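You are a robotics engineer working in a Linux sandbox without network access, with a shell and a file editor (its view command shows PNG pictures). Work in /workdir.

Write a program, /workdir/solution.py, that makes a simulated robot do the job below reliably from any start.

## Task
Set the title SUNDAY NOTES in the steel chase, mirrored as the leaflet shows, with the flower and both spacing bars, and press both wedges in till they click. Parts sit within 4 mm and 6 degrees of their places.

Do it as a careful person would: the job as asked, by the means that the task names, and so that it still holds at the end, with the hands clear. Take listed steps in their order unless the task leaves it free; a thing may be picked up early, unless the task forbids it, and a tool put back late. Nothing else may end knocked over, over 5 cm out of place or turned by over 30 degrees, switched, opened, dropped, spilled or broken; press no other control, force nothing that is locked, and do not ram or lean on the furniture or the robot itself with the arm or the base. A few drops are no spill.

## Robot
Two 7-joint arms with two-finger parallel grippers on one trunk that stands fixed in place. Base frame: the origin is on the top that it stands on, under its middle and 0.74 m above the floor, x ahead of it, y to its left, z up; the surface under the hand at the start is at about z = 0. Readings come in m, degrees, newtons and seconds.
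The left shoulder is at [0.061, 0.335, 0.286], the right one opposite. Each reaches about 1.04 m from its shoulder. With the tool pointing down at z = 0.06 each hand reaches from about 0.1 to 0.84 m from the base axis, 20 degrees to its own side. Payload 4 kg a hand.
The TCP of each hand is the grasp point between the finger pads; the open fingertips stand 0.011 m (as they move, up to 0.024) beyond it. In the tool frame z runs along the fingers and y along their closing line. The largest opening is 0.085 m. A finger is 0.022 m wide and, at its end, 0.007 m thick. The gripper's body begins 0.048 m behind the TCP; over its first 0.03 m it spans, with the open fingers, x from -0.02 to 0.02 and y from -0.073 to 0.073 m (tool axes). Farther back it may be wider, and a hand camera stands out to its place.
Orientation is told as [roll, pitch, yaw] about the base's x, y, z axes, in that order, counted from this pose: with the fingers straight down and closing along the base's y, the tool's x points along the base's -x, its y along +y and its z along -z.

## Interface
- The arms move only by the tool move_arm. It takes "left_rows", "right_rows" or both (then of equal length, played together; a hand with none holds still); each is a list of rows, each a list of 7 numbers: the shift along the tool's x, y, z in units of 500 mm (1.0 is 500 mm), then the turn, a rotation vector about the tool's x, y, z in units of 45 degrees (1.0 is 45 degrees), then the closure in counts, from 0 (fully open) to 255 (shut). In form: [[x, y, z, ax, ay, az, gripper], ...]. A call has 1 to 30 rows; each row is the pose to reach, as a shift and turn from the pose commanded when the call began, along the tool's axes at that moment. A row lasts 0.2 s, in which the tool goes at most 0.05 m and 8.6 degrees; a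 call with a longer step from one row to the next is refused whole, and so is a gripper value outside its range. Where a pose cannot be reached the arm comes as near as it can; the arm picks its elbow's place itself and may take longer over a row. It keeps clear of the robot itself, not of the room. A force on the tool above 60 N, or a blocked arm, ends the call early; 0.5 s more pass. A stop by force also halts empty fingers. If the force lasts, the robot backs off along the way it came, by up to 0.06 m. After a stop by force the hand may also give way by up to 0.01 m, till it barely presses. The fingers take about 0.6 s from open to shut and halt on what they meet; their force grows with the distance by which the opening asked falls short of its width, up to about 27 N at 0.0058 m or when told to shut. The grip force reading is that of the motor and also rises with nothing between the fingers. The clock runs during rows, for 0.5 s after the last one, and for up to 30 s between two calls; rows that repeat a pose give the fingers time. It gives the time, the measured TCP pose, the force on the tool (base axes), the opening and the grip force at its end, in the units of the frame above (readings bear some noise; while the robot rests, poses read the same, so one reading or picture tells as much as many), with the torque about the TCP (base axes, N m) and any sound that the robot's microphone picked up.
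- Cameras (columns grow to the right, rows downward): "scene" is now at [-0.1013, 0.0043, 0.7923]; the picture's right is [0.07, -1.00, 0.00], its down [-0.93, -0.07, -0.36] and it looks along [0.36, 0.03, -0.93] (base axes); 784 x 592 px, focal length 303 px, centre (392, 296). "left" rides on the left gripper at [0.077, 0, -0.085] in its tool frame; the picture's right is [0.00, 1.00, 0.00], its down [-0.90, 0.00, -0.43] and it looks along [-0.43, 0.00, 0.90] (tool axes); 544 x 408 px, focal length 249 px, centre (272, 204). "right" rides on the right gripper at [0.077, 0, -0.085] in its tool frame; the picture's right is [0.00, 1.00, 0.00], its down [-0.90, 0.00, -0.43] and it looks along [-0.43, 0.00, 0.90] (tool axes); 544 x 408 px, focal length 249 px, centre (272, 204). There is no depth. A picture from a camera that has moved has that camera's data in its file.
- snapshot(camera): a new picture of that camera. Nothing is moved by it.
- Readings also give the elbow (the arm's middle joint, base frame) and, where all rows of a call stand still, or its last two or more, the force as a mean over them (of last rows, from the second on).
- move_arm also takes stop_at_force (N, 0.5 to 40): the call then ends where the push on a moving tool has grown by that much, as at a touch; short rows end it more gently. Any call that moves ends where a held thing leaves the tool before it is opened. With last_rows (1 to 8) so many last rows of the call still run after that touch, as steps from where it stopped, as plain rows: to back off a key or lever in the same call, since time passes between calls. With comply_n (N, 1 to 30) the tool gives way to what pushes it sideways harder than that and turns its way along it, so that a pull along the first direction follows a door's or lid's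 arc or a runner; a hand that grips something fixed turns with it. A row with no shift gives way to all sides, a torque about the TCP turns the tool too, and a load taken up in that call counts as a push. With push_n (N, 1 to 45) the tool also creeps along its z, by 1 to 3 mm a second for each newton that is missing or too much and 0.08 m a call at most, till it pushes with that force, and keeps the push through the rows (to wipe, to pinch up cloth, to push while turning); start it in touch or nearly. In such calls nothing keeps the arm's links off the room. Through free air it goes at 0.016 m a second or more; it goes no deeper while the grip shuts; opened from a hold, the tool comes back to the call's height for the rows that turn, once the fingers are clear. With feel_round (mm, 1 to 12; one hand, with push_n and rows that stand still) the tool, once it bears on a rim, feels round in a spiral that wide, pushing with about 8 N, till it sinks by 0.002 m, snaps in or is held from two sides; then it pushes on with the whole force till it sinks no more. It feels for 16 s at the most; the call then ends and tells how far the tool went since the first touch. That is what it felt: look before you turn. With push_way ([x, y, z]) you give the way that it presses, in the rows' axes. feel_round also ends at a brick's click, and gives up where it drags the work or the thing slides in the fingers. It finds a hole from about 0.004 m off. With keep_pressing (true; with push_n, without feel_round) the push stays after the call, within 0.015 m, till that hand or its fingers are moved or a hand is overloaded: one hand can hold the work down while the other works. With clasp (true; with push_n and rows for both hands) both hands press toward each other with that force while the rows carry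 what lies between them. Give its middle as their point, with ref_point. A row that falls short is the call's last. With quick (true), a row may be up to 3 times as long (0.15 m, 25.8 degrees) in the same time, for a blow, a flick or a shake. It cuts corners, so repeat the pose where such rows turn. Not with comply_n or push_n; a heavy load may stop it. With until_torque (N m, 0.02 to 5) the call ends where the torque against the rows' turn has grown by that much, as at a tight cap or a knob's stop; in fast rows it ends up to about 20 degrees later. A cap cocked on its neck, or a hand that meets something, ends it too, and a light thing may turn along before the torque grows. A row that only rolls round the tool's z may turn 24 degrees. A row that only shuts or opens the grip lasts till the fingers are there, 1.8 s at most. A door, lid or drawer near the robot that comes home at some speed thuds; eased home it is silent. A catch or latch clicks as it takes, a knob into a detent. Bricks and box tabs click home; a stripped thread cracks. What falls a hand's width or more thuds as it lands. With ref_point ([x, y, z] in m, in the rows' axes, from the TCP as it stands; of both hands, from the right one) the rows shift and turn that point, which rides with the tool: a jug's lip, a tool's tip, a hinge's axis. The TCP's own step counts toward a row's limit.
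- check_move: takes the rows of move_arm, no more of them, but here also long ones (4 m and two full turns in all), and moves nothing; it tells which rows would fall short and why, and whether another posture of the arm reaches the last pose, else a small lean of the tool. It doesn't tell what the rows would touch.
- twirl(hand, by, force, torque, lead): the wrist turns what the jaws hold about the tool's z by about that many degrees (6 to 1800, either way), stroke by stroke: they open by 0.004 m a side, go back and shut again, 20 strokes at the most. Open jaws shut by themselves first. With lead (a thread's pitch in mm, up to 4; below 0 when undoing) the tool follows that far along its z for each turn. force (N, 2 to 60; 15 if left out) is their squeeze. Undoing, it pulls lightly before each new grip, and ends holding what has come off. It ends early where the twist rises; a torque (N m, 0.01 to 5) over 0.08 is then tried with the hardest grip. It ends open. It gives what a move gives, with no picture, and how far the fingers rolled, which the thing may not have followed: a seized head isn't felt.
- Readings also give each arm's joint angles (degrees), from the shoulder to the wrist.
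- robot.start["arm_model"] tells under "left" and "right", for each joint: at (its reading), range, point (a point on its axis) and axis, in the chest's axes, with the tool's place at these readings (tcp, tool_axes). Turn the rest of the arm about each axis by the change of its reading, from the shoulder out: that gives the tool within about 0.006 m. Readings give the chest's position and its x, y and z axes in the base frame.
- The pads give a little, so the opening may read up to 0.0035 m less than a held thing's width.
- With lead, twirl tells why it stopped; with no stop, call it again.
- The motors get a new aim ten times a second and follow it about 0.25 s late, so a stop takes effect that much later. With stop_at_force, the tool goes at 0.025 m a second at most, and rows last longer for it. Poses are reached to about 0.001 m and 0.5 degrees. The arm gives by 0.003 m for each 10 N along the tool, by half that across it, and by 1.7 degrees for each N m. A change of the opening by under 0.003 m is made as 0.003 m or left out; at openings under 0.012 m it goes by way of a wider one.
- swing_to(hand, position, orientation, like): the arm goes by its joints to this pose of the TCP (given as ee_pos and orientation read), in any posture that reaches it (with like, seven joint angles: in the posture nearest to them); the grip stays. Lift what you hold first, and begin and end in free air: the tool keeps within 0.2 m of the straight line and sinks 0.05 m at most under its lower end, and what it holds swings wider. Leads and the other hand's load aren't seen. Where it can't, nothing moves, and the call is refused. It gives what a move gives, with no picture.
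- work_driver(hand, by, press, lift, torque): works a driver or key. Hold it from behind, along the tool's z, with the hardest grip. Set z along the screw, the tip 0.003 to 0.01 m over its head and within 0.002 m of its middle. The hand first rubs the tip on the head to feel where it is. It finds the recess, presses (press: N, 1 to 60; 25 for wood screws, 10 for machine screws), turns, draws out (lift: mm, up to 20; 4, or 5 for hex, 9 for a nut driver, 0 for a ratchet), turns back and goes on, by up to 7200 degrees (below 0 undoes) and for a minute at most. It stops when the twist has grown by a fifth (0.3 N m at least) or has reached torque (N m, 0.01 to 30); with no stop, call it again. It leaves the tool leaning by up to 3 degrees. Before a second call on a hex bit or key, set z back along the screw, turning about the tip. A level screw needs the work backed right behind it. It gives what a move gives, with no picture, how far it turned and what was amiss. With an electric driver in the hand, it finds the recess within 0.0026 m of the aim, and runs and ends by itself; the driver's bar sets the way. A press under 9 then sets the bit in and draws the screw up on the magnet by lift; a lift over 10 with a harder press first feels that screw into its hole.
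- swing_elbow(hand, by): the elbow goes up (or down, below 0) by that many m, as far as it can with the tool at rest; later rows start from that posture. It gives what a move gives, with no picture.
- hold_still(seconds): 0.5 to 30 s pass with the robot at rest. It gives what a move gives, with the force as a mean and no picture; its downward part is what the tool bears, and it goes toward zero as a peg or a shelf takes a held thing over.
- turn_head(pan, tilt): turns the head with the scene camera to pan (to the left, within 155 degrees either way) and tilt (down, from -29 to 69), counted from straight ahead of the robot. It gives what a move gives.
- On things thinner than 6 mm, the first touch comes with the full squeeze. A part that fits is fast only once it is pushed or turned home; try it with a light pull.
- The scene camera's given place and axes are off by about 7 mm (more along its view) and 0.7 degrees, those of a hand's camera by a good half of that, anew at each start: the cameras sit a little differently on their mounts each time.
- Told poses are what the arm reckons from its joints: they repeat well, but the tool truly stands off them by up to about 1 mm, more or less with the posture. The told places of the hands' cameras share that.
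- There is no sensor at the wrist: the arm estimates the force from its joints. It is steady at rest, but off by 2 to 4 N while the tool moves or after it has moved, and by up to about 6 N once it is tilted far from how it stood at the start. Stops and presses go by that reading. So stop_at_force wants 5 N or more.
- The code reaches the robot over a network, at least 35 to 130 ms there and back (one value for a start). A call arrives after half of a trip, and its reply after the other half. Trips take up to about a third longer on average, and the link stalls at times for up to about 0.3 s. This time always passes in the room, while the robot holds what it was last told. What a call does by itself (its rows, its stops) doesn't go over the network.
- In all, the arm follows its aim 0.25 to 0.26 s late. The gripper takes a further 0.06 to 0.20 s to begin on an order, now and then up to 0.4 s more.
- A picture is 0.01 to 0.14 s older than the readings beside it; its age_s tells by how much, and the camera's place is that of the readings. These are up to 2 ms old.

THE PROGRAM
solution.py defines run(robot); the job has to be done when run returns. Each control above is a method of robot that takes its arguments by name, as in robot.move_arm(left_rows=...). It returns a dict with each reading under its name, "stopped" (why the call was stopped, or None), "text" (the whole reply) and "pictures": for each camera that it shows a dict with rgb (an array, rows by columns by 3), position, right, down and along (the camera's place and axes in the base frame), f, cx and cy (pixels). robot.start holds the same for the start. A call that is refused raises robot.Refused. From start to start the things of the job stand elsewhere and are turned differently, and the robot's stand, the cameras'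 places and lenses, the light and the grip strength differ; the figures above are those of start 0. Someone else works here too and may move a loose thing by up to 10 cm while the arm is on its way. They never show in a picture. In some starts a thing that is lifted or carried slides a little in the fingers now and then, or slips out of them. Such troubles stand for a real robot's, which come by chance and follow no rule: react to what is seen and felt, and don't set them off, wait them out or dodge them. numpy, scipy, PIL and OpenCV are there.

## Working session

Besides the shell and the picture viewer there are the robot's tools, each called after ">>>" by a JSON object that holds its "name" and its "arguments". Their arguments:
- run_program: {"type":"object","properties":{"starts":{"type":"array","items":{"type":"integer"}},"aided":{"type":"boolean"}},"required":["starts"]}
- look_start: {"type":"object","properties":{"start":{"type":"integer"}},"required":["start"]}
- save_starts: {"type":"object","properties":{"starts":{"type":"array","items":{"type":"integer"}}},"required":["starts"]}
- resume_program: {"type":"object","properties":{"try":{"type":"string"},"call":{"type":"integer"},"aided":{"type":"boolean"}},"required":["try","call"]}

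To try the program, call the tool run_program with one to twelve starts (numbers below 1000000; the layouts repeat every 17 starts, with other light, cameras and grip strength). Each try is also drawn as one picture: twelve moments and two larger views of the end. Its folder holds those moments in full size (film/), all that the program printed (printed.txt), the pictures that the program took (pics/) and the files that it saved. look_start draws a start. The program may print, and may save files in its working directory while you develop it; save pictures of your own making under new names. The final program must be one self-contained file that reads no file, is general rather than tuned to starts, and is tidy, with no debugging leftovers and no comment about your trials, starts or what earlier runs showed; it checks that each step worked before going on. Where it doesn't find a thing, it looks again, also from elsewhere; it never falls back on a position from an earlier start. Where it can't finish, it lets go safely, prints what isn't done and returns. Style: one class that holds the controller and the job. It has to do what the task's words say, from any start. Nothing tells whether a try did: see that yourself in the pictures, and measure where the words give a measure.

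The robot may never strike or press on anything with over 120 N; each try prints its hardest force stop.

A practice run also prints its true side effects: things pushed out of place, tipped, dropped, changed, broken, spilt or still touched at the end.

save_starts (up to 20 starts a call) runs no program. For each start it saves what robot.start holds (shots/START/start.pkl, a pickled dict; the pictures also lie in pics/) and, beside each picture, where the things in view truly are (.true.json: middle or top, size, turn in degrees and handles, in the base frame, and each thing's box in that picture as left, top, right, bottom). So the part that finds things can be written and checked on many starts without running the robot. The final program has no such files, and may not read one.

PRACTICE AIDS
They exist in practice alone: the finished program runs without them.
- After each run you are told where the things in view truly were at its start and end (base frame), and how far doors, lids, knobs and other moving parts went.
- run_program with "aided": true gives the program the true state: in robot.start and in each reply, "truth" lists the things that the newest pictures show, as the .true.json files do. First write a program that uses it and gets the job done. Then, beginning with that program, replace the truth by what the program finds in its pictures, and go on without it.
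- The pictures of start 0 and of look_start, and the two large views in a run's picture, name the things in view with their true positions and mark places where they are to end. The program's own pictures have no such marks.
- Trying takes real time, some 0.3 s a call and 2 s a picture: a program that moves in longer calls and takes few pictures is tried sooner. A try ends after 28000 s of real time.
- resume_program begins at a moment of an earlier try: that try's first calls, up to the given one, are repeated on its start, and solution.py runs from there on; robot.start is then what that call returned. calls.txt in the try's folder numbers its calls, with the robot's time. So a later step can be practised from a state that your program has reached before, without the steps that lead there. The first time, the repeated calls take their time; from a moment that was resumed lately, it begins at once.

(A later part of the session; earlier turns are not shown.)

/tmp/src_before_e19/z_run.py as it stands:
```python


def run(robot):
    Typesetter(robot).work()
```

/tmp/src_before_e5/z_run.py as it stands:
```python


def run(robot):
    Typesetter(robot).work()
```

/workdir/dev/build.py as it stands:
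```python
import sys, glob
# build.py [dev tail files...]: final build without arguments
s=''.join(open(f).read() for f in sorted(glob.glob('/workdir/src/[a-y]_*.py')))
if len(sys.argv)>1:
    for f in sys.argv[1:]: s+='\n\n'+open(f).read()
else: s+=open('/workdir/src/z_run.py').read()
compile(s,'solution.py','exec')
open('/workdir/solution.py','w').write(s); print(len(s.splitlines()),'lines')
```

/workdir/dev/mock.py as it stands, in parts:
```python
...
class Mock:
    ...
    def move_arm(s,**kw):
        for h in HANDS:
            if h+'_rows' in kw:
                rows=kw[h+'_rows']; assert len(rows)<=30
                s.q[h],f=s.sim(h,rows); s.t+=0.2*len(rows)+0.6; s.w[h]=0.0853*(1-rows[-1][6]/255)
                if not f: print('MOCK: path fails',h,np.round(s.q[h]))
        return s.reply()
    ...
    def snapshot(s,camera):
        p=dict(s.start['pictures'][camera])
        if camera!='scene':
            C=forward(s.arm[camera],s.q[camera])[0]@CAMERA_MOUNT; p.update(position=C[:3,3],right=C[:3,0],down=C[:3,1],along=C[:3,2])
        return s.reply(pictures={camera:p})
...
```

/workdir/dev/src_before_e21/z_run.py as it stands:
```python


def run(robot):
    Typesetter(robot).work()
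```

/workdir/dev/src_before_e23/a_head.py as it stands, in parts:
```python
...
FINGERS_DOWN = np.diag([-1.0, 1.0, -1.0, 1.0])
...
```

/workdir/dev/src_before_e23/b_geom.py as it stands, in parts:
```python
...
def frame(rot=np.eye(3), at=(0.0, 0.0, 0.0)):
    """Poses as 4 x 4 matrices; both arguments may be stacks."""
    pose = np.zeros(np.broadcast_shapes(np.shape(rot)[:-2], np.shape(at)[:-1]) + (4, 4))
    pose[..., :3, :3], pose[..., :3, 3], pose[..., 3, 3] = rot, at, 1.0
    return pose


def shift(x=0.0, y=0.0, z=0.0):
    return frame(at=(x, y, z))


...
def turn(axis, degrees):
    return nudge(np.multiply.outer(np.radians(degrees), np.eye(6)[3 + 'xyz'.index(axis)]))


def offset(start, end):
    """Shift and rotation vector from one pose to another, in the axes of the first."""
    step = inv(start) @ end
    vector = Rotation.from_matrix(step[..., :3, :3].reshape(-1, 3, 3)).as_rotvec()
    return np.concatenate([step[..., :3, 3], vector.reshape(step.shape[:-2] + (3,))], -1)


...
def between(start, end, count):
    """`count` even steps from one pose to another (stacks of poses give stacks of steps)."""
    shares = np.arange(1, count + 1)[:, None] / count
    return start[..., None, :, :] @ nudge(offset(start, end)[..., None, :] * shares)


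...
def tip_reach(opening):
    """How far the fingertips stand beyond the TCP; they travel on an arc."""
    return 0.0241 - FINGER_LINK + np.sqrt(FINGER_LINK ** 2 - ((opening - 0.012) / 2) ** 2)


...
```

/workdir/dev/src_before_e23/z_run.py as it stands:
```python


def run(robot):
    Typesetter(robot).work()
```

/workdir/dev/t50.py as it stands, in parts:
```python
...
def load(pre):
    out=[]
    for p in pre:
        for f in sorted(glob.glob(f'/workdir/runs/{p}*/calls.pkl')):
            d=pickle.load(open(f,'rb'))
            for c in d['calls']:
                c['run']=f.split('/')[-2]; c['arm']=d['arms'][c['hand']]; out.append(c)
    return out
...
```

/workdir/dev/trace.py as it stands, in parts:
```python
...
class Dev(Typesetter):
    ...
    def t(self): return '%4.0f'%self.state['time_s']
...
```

```bash
cd /workdir && grep -B12 -A28 'does not click' runs/031_start50/trace.txt | cut -c1-170; tail -42 runs/053_start191/trace.txt | cut -c1-170; grep -n ' 6[789][0-9]\.' runs/053_start191/calls.txt
```

```text
1178   put aside [175.  35.  17.]
1182 take wedge right [175.  35.  17.] SET lean 0 cost 1.0
1182   v121: bar? wedge
1189   taken True v122 [340.3 -24.6  16.9] tilt 0.0 width 30.0
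1193   v123 load moved [-0.3 -0.2 -0. ] [-0.1  7.4 -0.1]
1193   v123 chase [-0.   0.7 -0.3] -0.01
1195     at [-0.8 -0.3 23.4] [-0.2  0.  -0.1] force [ 0.7 -0.9 -0.4]
1197     at [-0.6 -0.6  1.5] [-0.1  0.  -0.2] force [0.7 0.1 1.3]
1199   let go [-0.6 -0.6  1.5] [-0.1  0.  -0.2] force [0.7 0.1 1.3]
1206    push 20 z 63.5 [-3.3 -3.5 20.9]
1213    push 28 z 62.9 [-4.3 -6.2 28.3]
1220    push 36 z 63.2 [-5.3 -9.5 36. ]
1222 TROUBLE RuntimeError: the wedge does not click ['advance', 'set_part', 'drive_in']
1223 examine wedge [-68.1 -15.9  22.5] 0
1226   v124: bar? wedge
1234   PUZZLE v124-127 wedge -> wedge True [-67.7 -16.2  22.5] [0.0, 0.0, 1.0] tilt 0 ('true', 'wedge', array([-67.8, -16.1,  21.6]), 0) cpu 7
1250    push 20 z 64.0 [-1.5 -7.3 21.5]
1250    ! move_arm  {'heard': 'snap'}
1258   v128 chase [-0.  -0.1 -0.1] -0.02
1258 inspect v128 16 -> 16 [] worst mm 1.7 yaw 0.5 share 0.78 match 0.73
1264   swing  right 5 s
1637     at [-4.1 -1.5 15.7] [ 0.1  0.  -0. ] force [-0.9 -1.3  0.9]
1638     felt [-4.8  0.4 15.9] 0.18 force [-0.1 -4.9  1.5]
1639     at [-4.7  0.3 15.6] [-0.   0.   0.3] force [ 0.1 -2.   1.5]
1640     at [-3.5 -0.1  8.6] [-0.   5.7  0.3] force [-0.8 -1.5 -0.4]
1641     at [-2.6  0.1  7.1] [-0.   5.7  0.3] force [-1.2 -1.1  0. ]
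1644    ! move_arm stopped in row 8 (left hand): the force on the tool changed by as much 
1644     felt [0.9 0.1 8.2] 0.00 force [-2.6 -1.9  1. ]
1645     at [ 0.9 -0.3  3.2] [-0.   2.1  0.2] force [-4.1 -1.5  1.7]
1648   let go [ 0.9 -0.3  3.2] [-0.   2.1  0.2] force [-4.1 -1.5  1.7]
1649   v217 sits bar True
1654   v218 chase [-0.6 -0.2  0.1] -0.03
1654 inspect v218 14 -> 14 [] worst mm 1.4 yaw 180.0 share 0.82 match 0.71
1660 take wedge left [ -70.1 -140.5   15.4] SET lean 0 cost 2.4
1660   v219: wedge wedge
1667   taken True v220 [570.1 184.4  17.1] tilt 0.0 width 30.0
1671   v221 load moved [ 0.5 -0.  -0.4] [-0.   3.  -0.1]
1671   v221 chase [-0.5 -0.6 -0.6] -0.05
1673     at [-0.3 -0.2 24.6] [ 0.2 -0.  -0.2] force [-0.5 -0.3  0.9]
1675     at [-0.6 -0.2  0.5] [ 0.2 -0.  -0.1] force [-1.5 -2.2  1.4]
1678   let go [-0.6 -0.2  0.5] [ 0.2 -0.  -0.1] force [-1.5 -2.2  1.4]
1684    push 20 z 61.9 [-6.2  3.9 21.1]
1684    ! move_arm  {'heard': 'snap'}
1687 examine wedge [303.3 175.8   8.9] 0
1692   v222: wedge
1701   PUZZLE v222-225 wedge -> wedge True [302.3 175.8   8.3] [-1.0, 0.0, 0.0] tilt 90 ('true', 'wedge', array([302.6, 174.8,   8.6]), 90) cpu 8
1718 take wedge left [302.3 175.8   8.3] ROLL lean 35 cost 1.4
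1718   v226: wedge
1725   taken True v227 [ 198.8 -131.6    9. ] tilt 0.0 width 30.0
1740   put aside [ 140. -105.   17.]
1744 take wedge left [ 140. -105.   17.] SET lean 0 cost 1.1
1744   v228: wedge
1752   taken True v229 [360.4 149.8  16.7] tilt 0.0 width 30.0
1757   v230 load moved [-0.1 -0.   0.2] [-0.  -0.5  0.1]
1757   v230 chase [-0.5 -0.2 -0.6] 0.05
1759     at [ 0.3  0.4 24.2] [-0.1 -0.   0.1] force [-0.7 -0.7  0.6]
1761     at [-0.1 -0.4  1.1] [-0.2 -0.   0.1] force [-0.5 -2.7  1.5]
1764   let go [-0.1 -0.4  1.1] [-0.2 -0.   0.1] force [-0.5 -2.7  1.5]
1770    push 20 z 61.5 [-5.2  4.6 20. ]
1770    ! move_arm  {'heard': 'snap'}
1778   v231 chase [-0.  -0.2  0.1] -0.14
1778 inspect v231 16 -> 16 [] worst mm 1.6 yaw 179.9 share 0.76 match 0.72
1786   swing  left 5 s
465:465 670.2 s move_arm
466:466 670.3 s snapshot
467:467 671.6 s move_arm
468:468 673.9 s move_arm
469:469 675.2 s move_arm
470:470 676.4 s move_arm
471:471 677.2 s move_arm
472:472 678.7 s move_arm
473:473 681.2 s move_arm
474:474 683.1 s move_arm
475:475 685.1 s move_arm
476:476 686.1 s move_arm
477:477 688.5 s move_arm
478:478 690.4 s move_arm
479:479 692.4 s move_arm
480:480 693.2 s move_arm
481:481 695.7 s move_arm
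482:482 697.5 s move_arm
483:483 699.6 s move_arm
```

```bash
cd /workdir && cat dev/resume.py; cat src/e_class.py
```

```text
# tail for resume_program: needs START, SEATED
class Resumed(Dev):
    def __init__(self,robot):
        shot=pickle.load(open('/workdir/shots/%d/start.pkl'%START,'rb')); now=dict(robot.start)
        class P:
            start=shot
            def __getattr__(s,k): return getattr(robot,k)
        super().__init__(P()); self.scan(shot['pictures']['scene'])
        for h in HANDS: self.view(h,shot['pictures'][h])
        self.state={**self.state,**now}; self.aim={h:self.tool(h) for h in HANDS}; self.opening={h:self.state[h+'_grip_width'] for h in HANDS}; self.resting={h:self.joints(h) for h in HANDS}
        self.seated=SEATED; self.late=self.in_doubt=True
    late=False
    def scan(self,picture=None):
        if not self.late: return super().scan(picture)
        self.overview=self.view('scene'); return True
    def sight_chase(self,hand):
        view=self.look_at('chase',self.chase@shift(z=RIM/2),(0.22,0.26,0.3),[hand])
        if view:
            g=self.chase@frame(at=grid(*[np.arange(-0.018,0.02,0.006)]*2,[0]))
            p=max((fit_edges([view],chase_edges,x,np.array([0.01,0.01,0.002,0.003,0.003,0.1]),(6,4,2)) for x in g),key=lambda f:f[1])[0]
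            self.chase=self.chases[hand]=self.fit_chase(view,p,0.004)
        return view
    def view(self,camera,picture=None):
        if self.late and picture is not None and camera!='scene': return None
        return super().view(camera,None if self.late else picture)
DEV=Resumed


# ---------------------------------------------------------------- controller and job

class Typesetter:
    """The controller of both arms, and the job.

    One arm works at a time while the other is parked. `parts` lists the loose parts as last seen, and `seated` counts
    the slots that are filled. A step that goes wrong raises a RuntimeError, and the work goes on from what is seen.
    """

    def __init__(self, robot):
        self.robot, self.state = robot, robot.start
        self.arms = {hand: arm_model(robot.start, hand) for hand in HANDS}
        self.aim = {hand: self.tool(hand) for hand in HANDS}
        self.opening = {hand: self.state[hand + '_grip_width'] for hand in HANDS}
        self.load = dict.fromkeys(HANDS)
        self.busy, self.resting = set(HANDS), {hand: self.joints(hand) for hand in HANDS}
        self.lenses, self.mounts, self.colours, self.camera_offsets = {}, {}, {}, {hand: [] for hand in HANDS}
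        self.chase = self.scene_chase = self.leaflet = self.overview = None
        self.chases, self.parts, self.failed, self.astray, self.redone = {}, [], [], [], []
        self.seated = self.detours = self.mishaps = 0
        self.in_doubt = self.clicked = self.out_of_reach = False

    # ------------------------------------------------------------ controls

    def call(self, name, **arguments):
        """Runs a control and keeps its readings. Returns why it ended early, or None."""
        reply = getattr(self.robot, name)(**arguments)
        self.state = {**self.state, **reply}
        self.clicked |= any(sound in str(reply.get('heard')) for sound in ('snap', 'click'))
        self.out_of_reach = any('out of reach' in key for key in reply)
        return reply['stopped']

    def tool(self, hand):
        rot = Rotation.from_euler('xyz', self.state[hand + '_orientation'], degrees=True).as_matrix()
        return frame(rot, self.state[hand + '_ee_pos']) @ FINGERS_DOWN

    def joints(self, hand):
        return np.array(self.state[hand + '_joint angles'])

    def rows(self, hand, poses):
        """The rows of move_arm that lead through some poses, with the present opening."""
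        steps = offset(self.aim[hand], np.array(poses))
        for before, spin in zip(steps[:, 3:], steps[1:, 3:]):
            spin[:] = min(spin, spin - 2 * np.pi * unit(spin), key=lambda vector: norm(vector - before))
        steps /= [0.5] * 3 + [np.pi / 4] * 3
        closure = int(round(255 * np.clip(1 - self.opening[hand] / FULL_OPENING, 0, 1)))
        return {hand + '_rows': [[*map(float, step), closure] for step in steps]}

    def move(self, hand, corners, step=0.04, **options):
        """Moves the tool straight from pose to pose. Returns why it did not get there, or None.

        Rows count from the commanded pose, which is kept as the aim: a tool that touches something stands off it.
        """
        poses = [self.aim[hand]]
        for corner in corners:
            distance, angle = apart(poses[-1], corner)
            poses.extend(between(poses[-1], corner, int(np.ceil(max(distance / step, angle / 7.5, 1e-3)))))
        poses = poses[1:]
        while poses:
            count = self.safe_rows(hand, poses[:20])
            if not count:
                return 'the elbow has no room'
            batch, poses = poses[:count], poses[count:]
            stopped = self.call('move_arm', **self.rows(hand, batch), **options)
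            reached = near(batch[-1], self.tool(hand), 0.005, 3)
            touching = 'stop_at_force' in options or norm(self.state[hand + '_force']) > 8
            if stopped or self.out_of_reach or not (reached or touching):
                self.aim[hand] = self.tool(hand)
            else:
                self.aim[hand] = batch[-1] if touching else between(batch[-1], self.tool(hand), 5)[0]
            if stopped or not reached:
                return stopped or 'the arm fell short'
        return None

    def safe_rows(self, hand, poses):
        """How many of some poses the arm may go through before its elbow has to be checked again."""
        course = track(self.arms[hand], self.joints(hand), np.array([[self.aim[hand], *poses]]))[0][0]
        rooms = self.elbow_gap(hand, course)
        drifts = ELBOW_DRIFT * np.abs(np.diff(course, axis=0)).max(1).cumsum()
        return max(int(rooms[1] > min(0, rooms[0] - 0.0005)), np.argmin([*(rooms[1:] > drifts), False]))

    def go(self, hand, corners, **options):
        """A move that has to arrive."""
        stopped = self.move(hand, corners, **options)
        if stopped:
            raise RuntimeError(stopped)

    def set_opening(self, hand, opening):
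        if abs(opening - self.opening[hand]) > 0.001:
            self.opening[hand] = opening
            self.call('move_arm', **self.rows(hand, [self.aim[hand]] * 2))

    def swing(self, hand, stops):
        """Goes by the joints through some postures, in short pieces so that the way is known."""
        for stop in stops:
            start = self.joints(hand)
            pieces = int(np.abs(stop - start)[:6].max() // 50) + 1
            for joints in np.linspace(start, stop, pieces + 1)[1:]:
                pose = forward(self.arms[hand], joints)[0]
                angles = Rotation.from_matrix((pose @ FINGERS_DOWN)[:3, :3]).as_euler('xyz', degrees=True)
                stopped = self.call('swing_to', hand=hand, position=pose[:3, 3].tolist(),
                                    orientation=angles.tolist(), like=joints.tolist())
                self.aim[hand] = self.tool(hand)
                if stopped or np.abs(self.joints(hand) - joints).max() > 20:
                    raise RuntimeError(stopped or 'the arm took another posture')

    # ------------------------------------------------------------ free space

    def arm_boxes(self, hand, margin=0.0):
        """An arm as it stands while it is not at work."""
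        tool, points, _ = forward(self.arms[hand], self.resting[hand])
        return [rod(points[1], points[3], 0.055 + margin), rod(points[3], points[5], 0.05 + margin),
                rod(points[5], mapped(tool, [(0, 0, -0.16)])[0], 0.045 + margin),
                (tool @ shift(0.02, 0, -0.075), (0.075, 0.075, 0.095), margin)]

    def trunk_boxes(self, margin=0.0):
        columns = [rod(arm.points[1] * (1, 1, 0), arm.points[1], 0.05 + margin) for arm in self.arms.values()]
        return [*columns, (shift(z=0.02), (0.02, 0.02, 0.005), 0.028), (shift(z=0.09), (0.07, 0.02, 0.01), 0.012),
                rod((0, 0, 0.05), (-0.15, 0, 0.75), 0.02), (shift(-0.13, 0, 0.8), (0.03, 0.03, 0.03), 0.05)]

    def room_boxes(self):
        """The walls behind and left of the table, and the leaflet with its stand."""
        if self.chase is None:
            return []
        boxes = [(self.chase @ shift(y=TABLE[1][1] + 0.5), (3, 0.5, 3), 0.02),
                 (self.chase @ shift(x=TABLE[0][0] - 0.55), (0.5, 3, 3), 0.02)]
        if self.leaflet is not None:
            sheet = self.leaflet @ turn('x', 90 - LEAFLET_LEAN) @ shift(0, LEAFLET_LENGTH / 2, -0.002)
            boxes += [(sheet, (LEAFLET_WIDTH / 2, LEAFLET_LENGTH / 2, 0.002), 0.008),
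                      (self.leaflet @ shift(0, 0.15, 0.11), (LEAFLET_WIDTH / 2, 0.04, 0.11), 0.008)]
        return boxes

    def tall_boxes(self, hand):
        return [*self.trunk_boxes(0.011), *self.room_boxes(), *self.arm_boxes(other(hand), 0.02)]

    def part_boxes(self, skip=None):
        return boxes_of(part for part in [*self.parts, *self.seated_parts()] if part is not skip)

    def rim_boxes(self):
        middle, half = np.add(OUTSIDE, POCKET) / 2, np.subtract(OUTSIDE, POCKET) / 2
        boxes = [(shift(side * middle[0], 0, RIM / 2), (half[0], OUTSIDE[1], RIM / 2)) for side in (-1, 1)]
        boxes += [(shift(0, side * middle[1], RIM / 2), (OUTSIDE[0], half[1], RIM / 2)) for side in (-1, 1)]
        boxes += [(shift(side * (OUTSIDE[0] + 0.01), 0, 0.004), (0.01, 0.01, 0.004)) for side in (-1, 1)]
        return [(self.chase @ pose, half, 0) for pose, half in boxes]

    def shape(self, hand):
        """The hand as it is now, with what it holds."""
        return shape_of(self.opening[hand], self.load[hand])

    def hand_gap(self, hand, tools, shape, skip=None):
        """The room around a hand of some shape at some poses, not counting the part `skip`."""
        centres = mapped(tools, shape.centres)
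        boxes = [*self.tall_boxes(hand), *self.rim_boxes(), *self.part_boxes(skip)]
        return np.minimum(gap(centres, shape.radii, boxes), (centres[..., 2] - shape.radii).min(-1) - BOARD)

    def way_gap(self, hand, tools, shape, skip=None):
        """The least room for a hand along a way; a load also has to stay over the table."""
        room = self.hand_gap(hand, tools, shape, skip).min()
        if shape.loaded:
            places = (inv(self.chase) @ tools)[..., :2, 3]
            room = min(room, (places - TABLE[0]).min(), (TABLE[1] - places).min())
        return room

    def arm_gap(self, hand, joints):
        return gap(*arm_spheres(self.arms[hand], joints), self.tall_boxes(hand))

    def elbow_gap(self, hand, joints):
        return gap(forward(self.arms[hand], joints)[1][..., 3:4, :], ELBOW_RADIUS, self.room_boxes())

    def free_postures(self, hand, pose):
        """The postures for a tool pose in which the arm touches nothing."""
        joints = postures(self.arms[hand], pose)
        joints = joints[self.arm_gap(hand, joints) > 0.005] if len(joints) else joints
        return joints[self.elbow_gap(hand, joints) > ELBOW_ROOM] if len(joints) else joints

    # ------------------------------------------------------------ ways through the air

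    def sweeps(self, hand, start, goal, shape):
        """Tool paths from pose to pose, as corners, the best first. A load stays low, and beside the work if it can."""
        first, last = raised(start, shape), raised(goal, shape)
        quaternion = Rotation.from_matrix(last[:3, :3] @ first[:3, :3].T).as_quat(canonical=True)
        short = np.degrees(2 * np.arctan2(quaternion[2], quaternion[3]))
        middle, shoulder = (first[:3, 3] + last[:3, 3]) / 2, self.arms[hand].points[1]
        outward = unit((middle - shoulder) * (1, 1, 0) + (0.05, 0, 0))
        vias = [middle, shoulder + 0.45 * outward, *mapped(self.chase, VIAS)]
        work = [(pose, half + (0, 0, 1), 0) for pose, half, _ in boxes_of(self.seated_parts())]
        paths, costs = [], []
        for yaw, via, rise, steady in product((short, short - np.copysign(360, short)), vias, (0, 0.04, 0.15), (1, 0)):
            shares = np.linspace(0, 1, 7) if steady else np.clip(np.linspace(-0.25, 1.25, 7), 0, 1)
            turns = turn('z', yaw * shares) @ first @ nudge(np.outer(shares, offset(first, turn('z', -yaw) @ last)))
            ends, via = (first[:3, 3], last[:3, 3]), np.array([*via[:2], middle[2]])
            places = [*np.linspace(ends[0], via, 3, endpoint=False), *np.linspace(via, ends[1], 4)] if steady \
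                else [ends[0], *[via] * 5, ends[1]]
            corners = raised(frame(turns[:, :3, :3], places), shape, CARRY_HEIGHT + rise)
            paths.append([start, *corners, goal])
            lengths, legs = norm(np.subtract(ends, via), axis=1), np.linspace(ends, [via] * 2, 20)[..., None, :]
            risk = shape.loaded and 6 * rise + 0.08 * (gap(via[None], 0, [(self.chase, (*OUTSIDE, 1), 0)]) < 0.02) \
                + 4 * (gap(legs, 0, work) < 0.012).mean(0) @ lengths
            costs.append(lengths.sum() + abs(yaw) / 900 + 0.05 * (not steady) + 2 * rise + risk)
        return np.array(paths)[np.argsort(costs)]

    def routes(self, hand, joints, corners, shape, skip=None):
        """Clear tool paths from the first of some poses to the second, from where the arm can go on through the rest.

        Yields the corners of each whole path, and the posture at its end.
        """
        paths = self.sweeps(hand, *corners[:2], shape)
        paths = np.concatenate([paths, np.tile(np.reshape(corners[2:], (-1, 4, 4)), (len(paths), 1, 1, 1))], 1)
        for batch in (paths[:6], paths[6:]):
            tools = between(batch[:, :-1], batch[:, 1:], 4).reshape(len(batch), -1, 4, 4)
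            courses, fine = track(self.arms[hand], joints, tools)
            rooms = np.minimum(ELBOW_ROOM, self.elbow_gap(hand, joints) + np.linspace(-0.003, 0.02, tools.shape[1]))
            for index in np.flatnonzero(fine & (self.elbow_gap(hand, courses) > rooms).all(1)):
                if self.arm_gap(hand, courses[index, 4:]).min() > 0 \
                        and self.way_gap(hand, tools[index, 4:28], shape, skip) > 0.002 \
                        and self.way_gap(hand, tools[index, 28:32], shape, skip) > 0:
                    yield batch[index], courses[index, -1]

    def possible(self, hand, corners):
        """Whether the robot itself finds that it can go through some poses, the first being where it is."""
        poses = between(corners[:-1], corners[1:], min(3, 30 // (len(corners) - 1))).reshape(-1, 4, 4)
        return hand + ' hand would fall short' not in self.robot.check_move(**self.rows(hand, poses))

    def sweep_to(self, hand, goal, onward=(), suits=None):
        """Goes to a pose along a tool path. Tells if it could."""
        routes = self.routes(hand, self.joints(hand), [self.aim[hand], goal, *onward], self.shape(hand))
        for corners, joints in islice(routes, 4):
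            if (suits is None or suits(joints)) and self.possible(hand, corners):
                self.go(hand, corners[1:9], step=0.03 if self.load[hand] else 0.04)
                return True
        return False

    def joint_way(self, hand, start, ends):
        """Postures that lead clear of everything from one posture to one of some others, or None."""
        arm, shape, chance = self.arms[hand], self.shape(hand), np.random.default_rng(self.mishaps)
        arm_room = min(0, self.arm_gap(hand, start) - 0.003)
        hand_room = min(0.004, self.way_gap(hand, forward(arm, start)[0], shape) - 0.002)

        def clear(first, second):
            joints = np.linspace(first, second, int(np.abs(first - second).max() // 3) + 3)[1:]
            return self.arm_gap(hand, joints).min() > arm_room \
                and self.way_gap(hand, forward(arm, joints)[0], shape) > hand_room

        for end in ends:
            if clear(start, end):
                return [end]
        trees = [[start]], [[end] for end in ends]
        for attempt in range(200 if len(ends) else 0):
            shares = chance.dirichlet((1, 1, 1), 7).T
            via = (shares * (start, ends[attempt % len(ends)], PARKED)).sum(0) + chance.normal(0, 5 + attempt / 8, 7)
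            via = np.clip(via, *arm.limits.T)
            if not clear(via, via):
                continue
            links = [next((way for way in sorted(tree, key=lambda way: effort(way[-1], via))[:3]
                           if clear(way[-1], via)), None) for tree in trees]
            if all(links):
                return [*links[0][1:], via, *links[1][::-1]]
            for tree, link in zip(trees, links):
                if link:
                    tree.append([*link, via])
        return None

    def swing_to_any(self, hand, ends):
        """Lifts the hand and goes by the joints to one of some postures. Tells if it could."""
        for height in (0.14, CARRY_HEIGHT + 0.02, CARRY_HEIGHT):
            lift = between(self.aim[hand], raised(self.aim[hand], self.shape(hand), height), 4)
            course, fine = track(self.arms[hand], self.joints(hand), lift[None])
            if fine[0] and self.way_gap(hand, lift[1:], self.shape(hand)) > 0.004:
                break
        stops = self.joint_way(hand, course[0, -1], ends)
        if stops:
            if apart(self.aim[hand], lift[-1])[0] > 0.002:
                self.move(hand, lift[-1:])
            self.swing(hand, stops)
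        return bool(stops)

    def swing_over(self, hand, goal, onward=(), suits=None):
        """Goes by the joints to above a pose, and then down to it. Tells if it could."""
        arm = self.arms[hand]
        for height in (0.12, CARRY_HEIGHT):
            top = raised(goal, self.shape(hand), height)
            seeds = self.free_postures(hand, top)
            if not len(seeds) or self.way_gap(hand, between(goal, top, 4), self.shape(hand)) < 0:
                continue
            corners = np.array([top, top, goal, *onward])
            tools = between(corners[:-1], corners[1:], 4).reshape(-1, 4, 4)
            courses, fine = track(arm, seeds, np.tile(tools, (len(seeds), 1, 1, 1)))
            fine &= (self.arm_gap(hand, courses).min(1) > 0) & (self.elbow_gap(hand, courses).min(1) > ELBOW_ROOM)
            courses = courses[fine]
            order = np.argsort(effort(self.joints(hand), courses[:, 3]) + strain(arm, courses[:, 3]))
            ends = (course[3] for course in courses[order[:8]] if suits is None or suits(course[-1]))
            if self.swing_to_any(hand, list(islice(ends, 3))):
                if not self.possible(hand, corners[1:]):
                    return False
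                self.go(hand, [goal])
                return True
        return False

    def travel(self, hand, goal, onward=(), suits=None):
        """Brings the tool to a pose from which it can go on through some more, into a posture that suits."""
        self.park(other(hand))
        self.busy.add(hand)
        return self.sweep_to(hand, goal, onward, suits) or self.swing_over(hand, goal, onward, suits)

    def park(self, hand):
        """Folds an arm up high over its own shoulder."""
        if hand in self.busy:
            roll = np.clip(self.joints(hand)[6], -120, 120)
            ends = [PARKED + (inward, 0, 0, 0, 0, 0, roll) for inward in (-15, 0, 15, 30)]
            yaw = yaw_of(self.aim[hand] @ FINGERS_DOWN)
            middle = shift(0.4, self.arms[hand].points[1, 1] / 2, 0.2) @ turn('z', yaw) @ FINGERS_DOWN
            if not (self.swing_to_any(hand, ends) or self.sweep_to(hand, middle) and self.swing_to_any(hand, ends)):
                raise RuntimeError(f'the {hand} arm has no clear way up')
            self.busy.discard(hand)
            self.resting[hand] = self.joints(hand)
```

```bash
cd /workdir && python - <<'E'
import pickle,numpy as np
np.set_printoptions(suppress=True,precision=4,linewidth=200)
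d=pickle.load(open('/workdir/runs/053_start191/calls.pkl','rb'))
for c in d['calls']:
    if 670<c['t']<687:
        print(round(c['t'],1),c['name'],c['hand'],c['stopped'],'aim',c['aim'][:3,3],c['aim'][:3,2],c['aim'][:3,0],{k:(np.array(v)[[0,-1]].round(3).tolist(),len(v)) if 'rows' in k else v for k,v in c['k'].items()})
print(c['chase'])
E
cat > dev/w1.py <<'E'
np.set_printoptions(suppress=True,linewidth=200,precision=4)
def run(robot):
    s=robot.start
    def show(tag,r):
        print(tag,'pos',np.array(r['left_ee_pos']),r['left_orientation'],'F',r['left_force'],'T',r['left_torque'],r.get('heard'),r.get('stopped'))
    def truth():
        r=robot.snapshot(camera='left'); print('   ',[(t['name'][:9],t['centre'],t['yaw'],t['tilt'],t['foot_top_z']) for t in r['truth'] if 'wedge' in t['name'] or ' y ' in t['name']])
    show('start',s); truth()
    R=Rotation.from_euler('xyz',s['left_orientation'],degrees=True).as_matrix()@FINGERS_DOWN[:3,:3]
    def rows(d,n): return [[*(R.T@np.array(d)*(i+1)/n/0.5).tolist(),0,0,0,255] for i in range(n)]
    r=robot.move_arm(left_rows=rows((0,0,-0.035),12),stop_at_force=8); show('down',r); truth()
    r=robot.move_arm(left_rows=rows((0,0,0),6),push_n=20,push_way=(-R[2]).tolist()); show('push',r); print(r['text']); truth()
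    r=robot.move_arm(left_rows=rows((0,0,0),6),push_n=30,comply_n=1,push_way=(-R[2]).tolist()); show('comply',r); truth()
    r=robot.move_arm(left_rows=rows((0,0,0.035),7)); show('up',r); truth()
E
python dev/build.py dev/w1.py
```

```text
670.2 move_arm left None aim [0.5751 0.0092 0.0906] [-0.1675  0.0002 -0.9859] [ 0.9859  0.001  -0.1675] {'left_rows': ([[0.004, -0.0, 0.023, -0.001, -0.001, -0.001, 255.0], [0.004, -0.0, 0.023, -0.001, -0.001, -0.001, 255.0]], 1)}
671.6 move_arm left None aim [0.5751 0.0092 0.079 ] [-0.1678  0.0002 -0.9858] [ 0.9858  0.001  -0.1678] {'left_rows': ([[0.001, -0.0, 0.004, 0.002, -0.014, -0.001, 255.0], [0.004, -0.001, 0.012, 0.006, -0.041, -0.004, 255.0]], 3), 'stop_at_force': 15}
673.9 move_arm left None aim [0.5762 0.0097 0.0726] [-0.1997  0.0047 -0.9798] [ 0.9798  0.0038 -0.1997] {'left_rows': ([[0.001, 0.0, 0.006, -0.0, 0.0, 0.0, 255.0], [0.009, 0.0, 0.045, 0.0, 0.0, 0.0, 255.0]], 8), 'stop_at_force': 15}
675.2 move_arm left None aim [0.5762 0.0097 0.0496] [-0.1997  0.0047 -0.9798] [ 0.9798  0.0038 -0.1997] {'left_rows': ([[0.0, 0.0, -0.0, -0.0, 0.0, 0.0, 150.0], [0.0, 0.0, -0.0, -0.0, 0.0, 0.0, 150.0]], 2)}
676.4 move_arm left None aim [0.5762 0.0097 0.0496] [-0.1997  0.0047 -0.9798] [ 0.9798  0.0038 -0.1997] {'left_rows': ([[0.0, -0.0, -0.013, -0.0, 0.0, 0.0, 150.0], [0.0, -0.0, -0.04, -0.0, 0.0, 0.0, 150.0]], 3)}
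677.2 move_arm left None aim [0.5802 0.0095 0.0693] [-0.1997  0.0052 -0.9798] [ 0.9799  0.0044 -0.1996] {'left_rows': ([[-0.036, -0.001, -0.012, -0.0, 0.0, -0.0, 150.0], [-0.036, -0.001, -0.012, -0.0, 0.0, -0.0, 150.0]], 1)}
678.7 move_arm left None aim [0.5636 0.0096 0.0787] [-0.1993  0.0057 -0.9799] [ 0.9799  0.0049 -0.1993] {'left_rows': ([[0.0, 0.0, 0.0, -0.0, -0.0, 0.0, 255.0], [0.0, 0.0, 0.0, -0.0, -0.0, 0.0, 255.0]], 2)}
681.2 move_arm left None aim [0.5636 0.0096 0.0787] [-0.1993  0.0057 -0.9799] [ 0.9799  0.0049 -0.1993] {'left_rows': ([[0.001, 0.0, 0.004, -0.0, -0.0, 0.0, 255.0], [0.007, 0.0, 0.033, -0.001, -0.001, 0.001, 255.0]], 9), 'stop_at_force': 8}
683.1 move_arm left None aim [0.5637 0.0097 0.0618] [-0.1997  0.0052 -0.9798] [ 0.9799  0.0044 -0.1996] {'left_rows': ([[0.0, 0.0, 0.0, -0.0, 0.0, -0.0, 255.0], [0.0, 0.0, 0.0, -0.0, 0.0, -0.0, 255.0]], 6), 'push_n': 20, 'push_way': [0.19964848389578, 0.006026844996616645, 0.9798490496078995]}
685.1 move_arm left None aim [0.5637 0.0097 0.0618] [-0.1997  0.0052 -0.9798] [ 0.9799  0.0044 -0.1996] {'left_rows': ([[-0.002, -0.0, -0.01, -0.0, 0.0, -0.0, 255.0], [-0.014, -0.0, -0.069, -0.0, 0.0, -0.0, 255.0]], 7)}
686.1 move_arm left None aim [0.5646 0.0097 0.0862] [-0.2028  0.0056 -0.9792] [ 0.9792  0.0068 -0.2028] {'left_rows': ([[0.001, 0.0, 0.015, 0.0, -0.0, 0.0, 255.0], [0.001, 0.0, 0.015, 0.0, -0.0, 0.0, 255.0]], 1)}
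[[-1.      0.0016  0.      0.5002]
 [-0.0016 -1.      0.      0.0442]
 [ 0.      0.      1.      0.0005]
 [ 0.      0.      0.      1.    ]]
2095 lines
```

>>> {"name": "resume_program", "arguments": {"try": "053_start191", "call": 475, "aided": true}}

```text
start 191: the program ran to its end; ended at 695 s after 9 calls; force stops 0; side effects: none; picture: runs/054_start191/film.png
truly, at the start (base frame, m): letter s block middle [0.04, 0.109, 0.012], turned 32.0 degrees; letter u block middle [0.552, -0.065, 0.012], turned -77.0 degrees; letter n block middle [0.204, 0.02, 0.017], turned -73.0 degrees; letter d block middle [0.912, 0.028, 0.014], turned -61.0 degrees; letter a block middle [0.728, -0.07, 0.012], turned -80.0 degrees; letter y block middle [0.186, -0.068, 0.012], turned 46.0 degrees; spacing bar middle [0.658, 0.248, 0.007], turned 170.0 degrees; letter n block middle [0.813, 0.024, 0.017], turned -166.0 degrees; letter o block middle [0.361, -0.12, 0.012], turned 91.0 degrees; letter t block middle [0.545, -0.147, 0.012], turned 17.0 degrees; letter e block middle [0.745, 0.094, 0.017], turned -132.0 degrees; letter s block middle [0.87, -0.111, 0.012], turned -97.0 degrees; flower block middle [0.106, 0.025, 0.015], turned 114.0 degrees; spacing bar middle [0.359, -0.066, 0.007], turned 5.0 degrees; locking wedge middle [0.198, -0.131, 0.009], turned -134.0 degrees; locking wedge middle [0.616, 0.166, 0.009], turned -36.0 degrees
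truly, at the end (base frame, m): letter s block middle [0.432, 0.01, 0.016], turned 0.0 degrees; letter u block middle [0.453, 0.01, 0.016], turned 180.0 degrees; letter n block middle [0.477, 0.01, 0.016], turned 180.0 degrees; letter d block middle [0.5, 0.01, 0.016], turned 180.0 degrees; letter a block middle [0.523, 0.01, 0.016], turned 180.0 degrees; letter y block middle [0.546, 0.01, 0.016], turned 180.0 degrees; spacing bar middle [0.5, 0.086, 0.011], turned 180.0 degrees; letter n block middle [0.436, 0.06, 0.016], turned 180.0 degrees; letter o block middle [0.46, 0.06, 0.016], turned 180.0 degrees; letter t block middle [0.482, 0.06, 0.016], turned 180.0 degrees; letter e block middle [0.504, 0.06, 0.016], turned 180.0 degrees; letter s block middle [0.523, 0.06, 0.016], turned 0.0 degrees; flower block middle [0.545, 0.06, 0.016], turned 0.0 degrees; spacing bar middle [0.5, 0.035, 0.011], turned 0.0 degrees; locking wedge middle [0.198, -0.131, 0.009], turned -134.0 degrees; locking wedge middle [0.568, 0.011, 0.021], turned 0.0 degrees
79.6] F [-1.0, 0.9, -0.7] T [0.05, -0.11, 0.12] None None
    [('letter y ', [0.546, 0.01, 0.016], 180.0, 0, [0.004, 0.027]), ('locking w', [0.198, -0.131, 0.009], -134.0, 90, [0.0, 0.018]), ('locking w', [0.567, 0.011, 0.022], 0.0, 0, [0.005, 0.039])]
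down pos [0.5649 0.0094 0.0645] [-0.3, -11.5, -179.7] F [-0.1, 0.8, 2.1] T [-0.04, -0.07, 0.12] None stopped in row 10 (left hand): the force on the tool changed by as much as was asked; the commanded pose now lies on the row's line, as far along as the tool got
    [('letter y ', [0.546, 0.01, 0.016], 180.0, 0, [0.004, 0.027]), ('locking w', [0.198, -0.131, 0.009], -134.0, 90, [0.0, 0.018]), ('locking w', [0.568, 0.01, 0.022], 0.0, 2, [0.005, 0.04])]
push pos [0.5659 0.0098 0.0629] [-0.2, -11.0, -179.6] F [-4.6, 4.3, 19.7] T [-0.11, -0.22, 0.15] snap None
time_s: 690.2
left_ee_pos: [0.5659, 0.0098, 0.0629]
left_orientation: [-0.2, -11.0, -179.6]
left_force: [-4.6, 4.3, 19.7]
left_mean force: [-3.04, 3.51, 16.06]
left_torque: [-0.11, -0.22, 0.15]
left_grip_width: 0.0
left_gripper_force: 11.6
left_joint angles: [28.9, 59.9, -1.4, 54.6, -4.3, 75.2, -28.6]
left_elbow: [0.3809, 0.1591, 0.4969]
right_ee_pos: [0.3898, -0.24, 0.5189]
right_orientation: [-2.9, 0.1, 110.4]
right_force: [-0.6, 1.9, 1.3]
right_mean force: [-0.83, 1.78, 1.37]
right_torque: [-0.2, -0.13, -0.18]
right_grip_width: 0.0852
right_gripper_force: 0.0
right_joint angles: [16.2, 5.1, 1.6, 61.9, -0.4, 110.2, -84.4]
right_elbow: [0.097, -0.3251, 0.705]
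left joints allow a turn about the tool's z of: [230.0, -170.0]
chest position: [-0.0002, -0.0001, 0.2857]
chest axes: [[1.0, 0.0, 0.0004], [0.0, 1.0, 0.0], [-0.0004, 0.0, 1.0]]
head pan, tilt: [5.8, 59.2]
heard: snap
    [('letter y ', [0.546, 0.01, 0.016], 180.0, 0, [0.004, 0.027]), ('locking w', [0.198, -0.131, 0.009], -134.0, 90, [0.0, 0.018]), ('locking w', [0.569, 0.01, 0.021], 0.0, 3, [0.004, 0.039])]
comply pos [0.5652 0.0097 0.0628] [-0.1, -10.1, -179.7] F [-1.2, 1.7, 28.6] T [-0.06, -0.24, 0.12] None None
    [('letter y ', [0.546, 0.01, 0.016], 180.0, 0, [0.004, 0.027]), ('locking w', [0.198, -0.131, 0.009], -134.0, 90, [0.0, 0.018]), ('locking w', [0.568, 0.011, 0.021], 0.0, 2, [0.004, 0.039])]
up pos [0.5594 0.0125 0.0779] [-0.7, -11.5, -179.6] F [-0.6, -0.1, 1.6] T [-0.05, -0.13, 0.0] None None
    [('letter y ', [0.546, 0.01, 0.016], 180.0, 0, [0.004, 0.027]), ('locking w', [0.198, -0.131, 0.009], -134.0, 90, [0.0, 0.018]), ('locking w', [0.568, 0.011, 0.021], 0.0, 0, [0.004, 0.038])]
```

```bash
cd /workdir && cat > dev/w1.py <<'E'
np.set_printoptions(suppress=True,linewidth=200,precision=4)
def run(robot):
    s=robot.start
    def show(tag,r):
        q=robot.snapshot(camera='left'); t=[t for t in q['truth'] if 'wedge' in t['name']][-1]
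        print(tag,np.array(r['left_ee_pos']),'F',r['left_force'],r.get('heard'),t['centre'],t['yaw'],t['tilt'],t['foot_top_z'])
    for dx,dy in OFFS:
        R=Rotation.from_euler('xyz',s['left_orientation'],degrees=True).as_matrix()@FINGERS_DOWN[:3,:3]
        def rows(d,n): return [[*(R.T@np.array(d)*(i+1)/n/0.5).tolist(),0,0,0,255] for i in range(n)]
        robot.move_arm(left_rows=rows(np.array((0.5637+dx,0.0097+dy,0.0787))-s['left_ee_pos'],2))
        r=robot.move_arm(left_rows=rows((0,0,-0.017),9),stop_at_force=8); show('down %s %s'%(dx,dy),r)
        r=robot.move_arm(left_rows=rows((0,0,0),6),push_n=20,push_way=(-R[2]).tolist()); show('push',r)
        if r.get('heard'): break
        s=robot.move_arm(left_rows=rows((0,0,0.035),7))
OFFS=[(0,0),(-0.002,0),(-0.004,0),(0,0.003),(0,-0.003),(0.002,0)]
E
python dev/build.py dev/w1.py
```

```text
2096 lines
```

>>> {"name": "resume_program", "arguments": {"try": "053_start191", "call": 475, "aided": true}}

```text
start 191: the program ran to its end; ended at 691 s after 5 calls; force stops 0; side effects: type wedge is still touched; picture: runs/055_start191/film.png
truly, at the start (base frame, m): letter s block middle [0.04, 0.109, 0.012], turned 32.0 degrees; letter u block middle [0.552, -0.065, 0.012], turned -77.0 degrees; letter n block middle [0.204, 0.02, 0.017], turned -73.0 degrees; letter d block middle [0.912, 0.028, 0.014], turned -61.0 degrees; letter a block middle [0.728, -0.07, 0.012], turned -80.0 degrees; letter y block middle [0.186, -0.068, 0.012], turned 46.0 degrees; spacing bar middle [0.658, 0.248, 0.007], turned 170.0 degrees; letter n block middle [0.813, 0.024, 0.017], turned -166.0 degrees; letter o block middle [0.361, -0.12, 0.012], turned 91.0 degrees; letter t block middle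 [0.545, -0.147, 0.012], turned 17.0 degrees; letter e block middle [0.745, 0.094, 0.017], turned -132.0 degrees; letter s block middle [0.87, -0.111, 0.012], turned -97.0 degrees; flower block middle [0.106, 0.025, 0.015], turned 114.0 degrees; spacing bar middle [0.359, -0.066, 0.007], turned 5.0 degrees; locking wedge middle [0.198, -0.131, 0.009], turned -134.0 degrees; locking wedge middle [0.616, 0.166, 0.009], turned -36.0 degrees
truly, at the end (base frame, m): letter s block middle [0.432, 0.01, 0.016], turned 0.0 degrees; letter u block middle [0.453, 0.01, 0.016], turned 180.0 degrees; letter n block middle [0.477, 0.01, 0.016], turned 180.0 degrees; letter d block middle [0.5, 0.01, 0.016], turned 180.0 degrees; letter a block middle [0.523, 0.01, 0.016], turned 180.0 degrees; letter y block middle [0.546, 0.01, 0.016], turned 180.0 degrees; spacing bar middle [0.5, 0.086, 0.011], turned 180.0 degrees; letter n block middle [0.436, 0.06, 0.016], turned 180.0 degrees; letter o block middle [0.46, 0.06, 0.016], turned 180.0 degrees; letter t block middle [0.482, 0.06, 0.016], turned 180.0 degrees; letter e block middle [0.504, 0.06, 0.016], turned 180.0 degrees; letter s block middle [0.523, 0.06, 0.016], turned 0.0 degrees; flower block middle [0.545, 0.06, 0.016], turned 0.0 degrees; spacing bar middle [0.5, 0.035, 0.011], turned 0.0 degrees; locking wedge middle [0.198, -0.131, 0.009], turned -134.0 degrees; locking wedge middle [0.568, 0.011, 0.021], turned 0.0 degrees
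down 0 0 [0.5642 0.0095 0.0643] F [-0.1, 1.2, 5.3] None [0.568, 0.01, 0.022] 0.0 2 [0.005, 0.04]
push [0.5651 0.0093 0.0631] F [-4.5, 4.5, 20.3] snap [0.568, 0.011, 0.021] 0.0 3 [0.004, 0.039]
```

```bash
cd /workdir && cat > dev/w1.py <<'E'
np.set_printoptions(suppress=True,linewidth=200,precision=4)
def run(robot):
    s=robot.start
    def show(tag,r):
        q=robot.snapshot(camera='left'); t=[t for t in q['truth'] if 'wedge' in t['name']][-1]
        print(tag,np.array(r['left_ee_pos']),r['left_orientation'],'F',r['left_force'],r.get('heard'),t['centre'],t['yaw'],t['tilt'],t['foot_top_z'])
    show('start',s)
    R=Rotation.from_euler('xyz',s['left_orientation'],degrees=True).as_matrix()@FINGERS_DOWN[:3,:3]
    def rows(d,n): return [[*(R.T@np.array(d)*(i+1)/n/0.5).tolist(),0,0,0,255] for i in range(n)]
    for k in range(2):
        r=robot.move_arm(left_rows=rows((0,0,0),6),push_n=28,push_way=(-R[2]).tolist()); show('push',r)
        if r.get('heard'): return
    r=robot.move_arm(left_rows=rows((0,0,0),6),push_n=28,comply_n=1,push_way=(-R[2]).tolist()); show('comply',r)
E
python dev/build.py dev/w1.py
```

```text
2094 lines
```

>>> {"name": "resume_program", "arguments": {"try": "053_start191", "call": 478, "aided": true}}

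```text
start 191: the program ran to its end; ended at 697 s after 7 calls; force stops 0; side effects: type wedge is still touched; picture: runs/056_start191/film.png
truly, at the start (base frame, m): letter s block middle [0.04, 0.109, 0.012], turned 32.0 degrees; letter u block middle [0.552, -0.065, 0.012], turned -77.0 degrees; letter n block middle [0.204, 0.02, 0.017], turned -73.0 degrees; letter d block middle [0.912, 0.028, 0.014], turned -61.0 degrees; letter a block middle [0.728, -0.07, 0.012], turned -80.0 degrees; letter y block middle [0.186, -0.068, 0.012], turned 46.0 degrees; spacing bar middle [0.658, 0.248, 0.007], turned 170.0 degrees; letter n block middle [0.813, 0.024, 0.017], turned -166.0 degrees; letter o block middle [0.361, -0.12, 0.012], turned 91.0 degrees; letter t block middle [0.545, -0.147, 0.012], turned 17.0 degrees; letter e block middle [0.745, 0.094, 0.017], turned -132.0 degrees; letter s block middle [0.87, -0.111, 0.012], turned -97.0 degrees; flower block middle [0.106, 0.025, 0.015], turned 114.0 degrees; spacing bar middle [0.359, -0.066, 0.007], turned 5.0 degrees; locking wedge middle [0.198, -0.131, 0.009], turned -134.0 degrees; locking wedge middle [0.616, 0.166, 0.009], turned -36.0 degrees
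truly, at the end (base frame, m): letter s block middle [0.432, 0.01, 0.016], turned 0.0 degrees; letter u block middle [0.453, 0.01, 0.016], turned 180.0 degrees; letter n block middle [0.477, 0.01, 0.016], turned 180.0 degrees; letter d block middle [0.5, 0.01, 0.016], turned 180.0 degrees; letter a block middle [0.523, 0.01, 0.016], turned 180.0 degrees; letter y block middle [0.546, 0.01, 0.016], turned 180.0 degrees; spacing bar middle [0.5, 0.086, 0.011], turned 180.0 degrees; letter n block middle [0.436, 0.06, 0.016], turned 180.0 degrees; letter o block middle [0.46, 0.06, 0.016], turned 180.0 degrees; letter t block middle [0.482, 0.06, 0.016], turned 180.0 degrees; letter e block middle [0.504, 0.06, 0.016], turned 180.0 degrees; letter s block middle [0.523, 0.06, 0.016], turned 0.0 degrees; flower block middle [0.545, 0.06, 0.016], turned 0.0 degrees; spacing bar middle [0.5, 0.035, 0.011], turned 0.0 degrees; locking wedge middle [0.198, -0.131, 0.009], turned -134.0 degrees; locking wedge middle [0.569, 0.01, 0.022], turned 0.0 degrees
start [0.5666 0.0089 0.0637] [-0.2, -11.0, -179.7] F [-5.2, 6.2, 28.1] None [0.569, 0.01, 0.022] 0.0 7 [0.004, 0.04]
push [0.567  0.009  0.0636] [-0.2, -10.9, -179.7] F [-4.6, 6.0, 27.7] None [0.569, 0.01, 0.022] 0.0 8 [0.004, 0.04]
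push [0.5673 0.0092 0.0636] [-0.2, -10.8, -179.7] F [-4.1, 5.9, 27.7] None [0.569, 0.01, 0.022] 0.0 9 [0.004, 0.04]
comply [0.5668 0.0097 0.0634] [0.3, -9.8, -179.7] F [-0.7, 2.2, 28.2] None [0.569, 0.01, 0.022] 0.0 9 [0.004, 0.04]
```

```bash
cd /workdir && cat > dev/w1.py <<'E'
np.set_printoptions(suppress=True,linewidth=200,precision=4)
def run(robot):
    s=robot.start
    def pose(s): return frame(Rotation.from_euler('xyz',s['left_orientation'],degrees=True).as_matrix(),s['left_ee_pos'])@FINGERS_DOWN
    def show(tag,r):
        q=robot.snapshot(camera='left'); t=[t for t in q['truth'] if 'wedge' in t['name']][-1]
        print(tag,np.array(r['left_ee_pos']),r['left_orientation'],'F',r['left_force'],r.get('heard'),t['centre'],t['tilt'],t['foot_top_z'])
    def rows(a,b,n): return [[*(offset(a,p)/([0.5]*3+[np.pi/4]*3)).tolist(),255] for p in between(a,b,n)]
    for lean,dx,force,opt in TRIES:
        rot=(turn('z',180)@turn('y',-lean)@FINGERS_DOWN)[:3,:3]
        if rot[:,2]@pose(s)[:3,2]<(turn('z',180)@turn('y',lean)@FINGERS_DOWN)[:3,2]@pose(s)[:3,2]: rot=(turn('z',180)@turn('y',lean)@FINGERS_DOWN)[:3,:3]
        tool=frame(rot,(0.5682+dx,0.0095,0.0385))@shift(0.009*np.clip(rot[2,0]/0.08,-1,1),0,-tip_reach(0.012))
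        a=shift(z=0.015)@tool; b=shift(z=-0.002)@tool
        robot.move_arm(left_rows=rows(pose(s),a,4))
        r=robot.move_arm(left_rows=rows(a,b,9),stop_at_force=8); show('down %s %s %s'%(lean,dx,opt),r)
        r=robot.move_arm(left_rows=rows(b,b,6),push_n=force,push_way=(-rot[2]).tolist(),**opt); show('push',r)
        if r.get('heard'): break
        s=robot.move_arm(left_rows=rows(b,shift(z=0.035)@b,7))
TRIES=[(0,0.003,12,{}),(0,0.003,12,{'comply_n':1}),(11.5,0.002,12,{}),(11.5,0.002,12,{'comply_n':1}),(11.5,0,12,{}),(11.5,0,12,{'comply_n':1}),(11.5,-0.003,12,{}),(0,0,12,{}),(0,0,20,{})]
E
python dev/build.py dev/w1.py
```

```text
2100 lines
```

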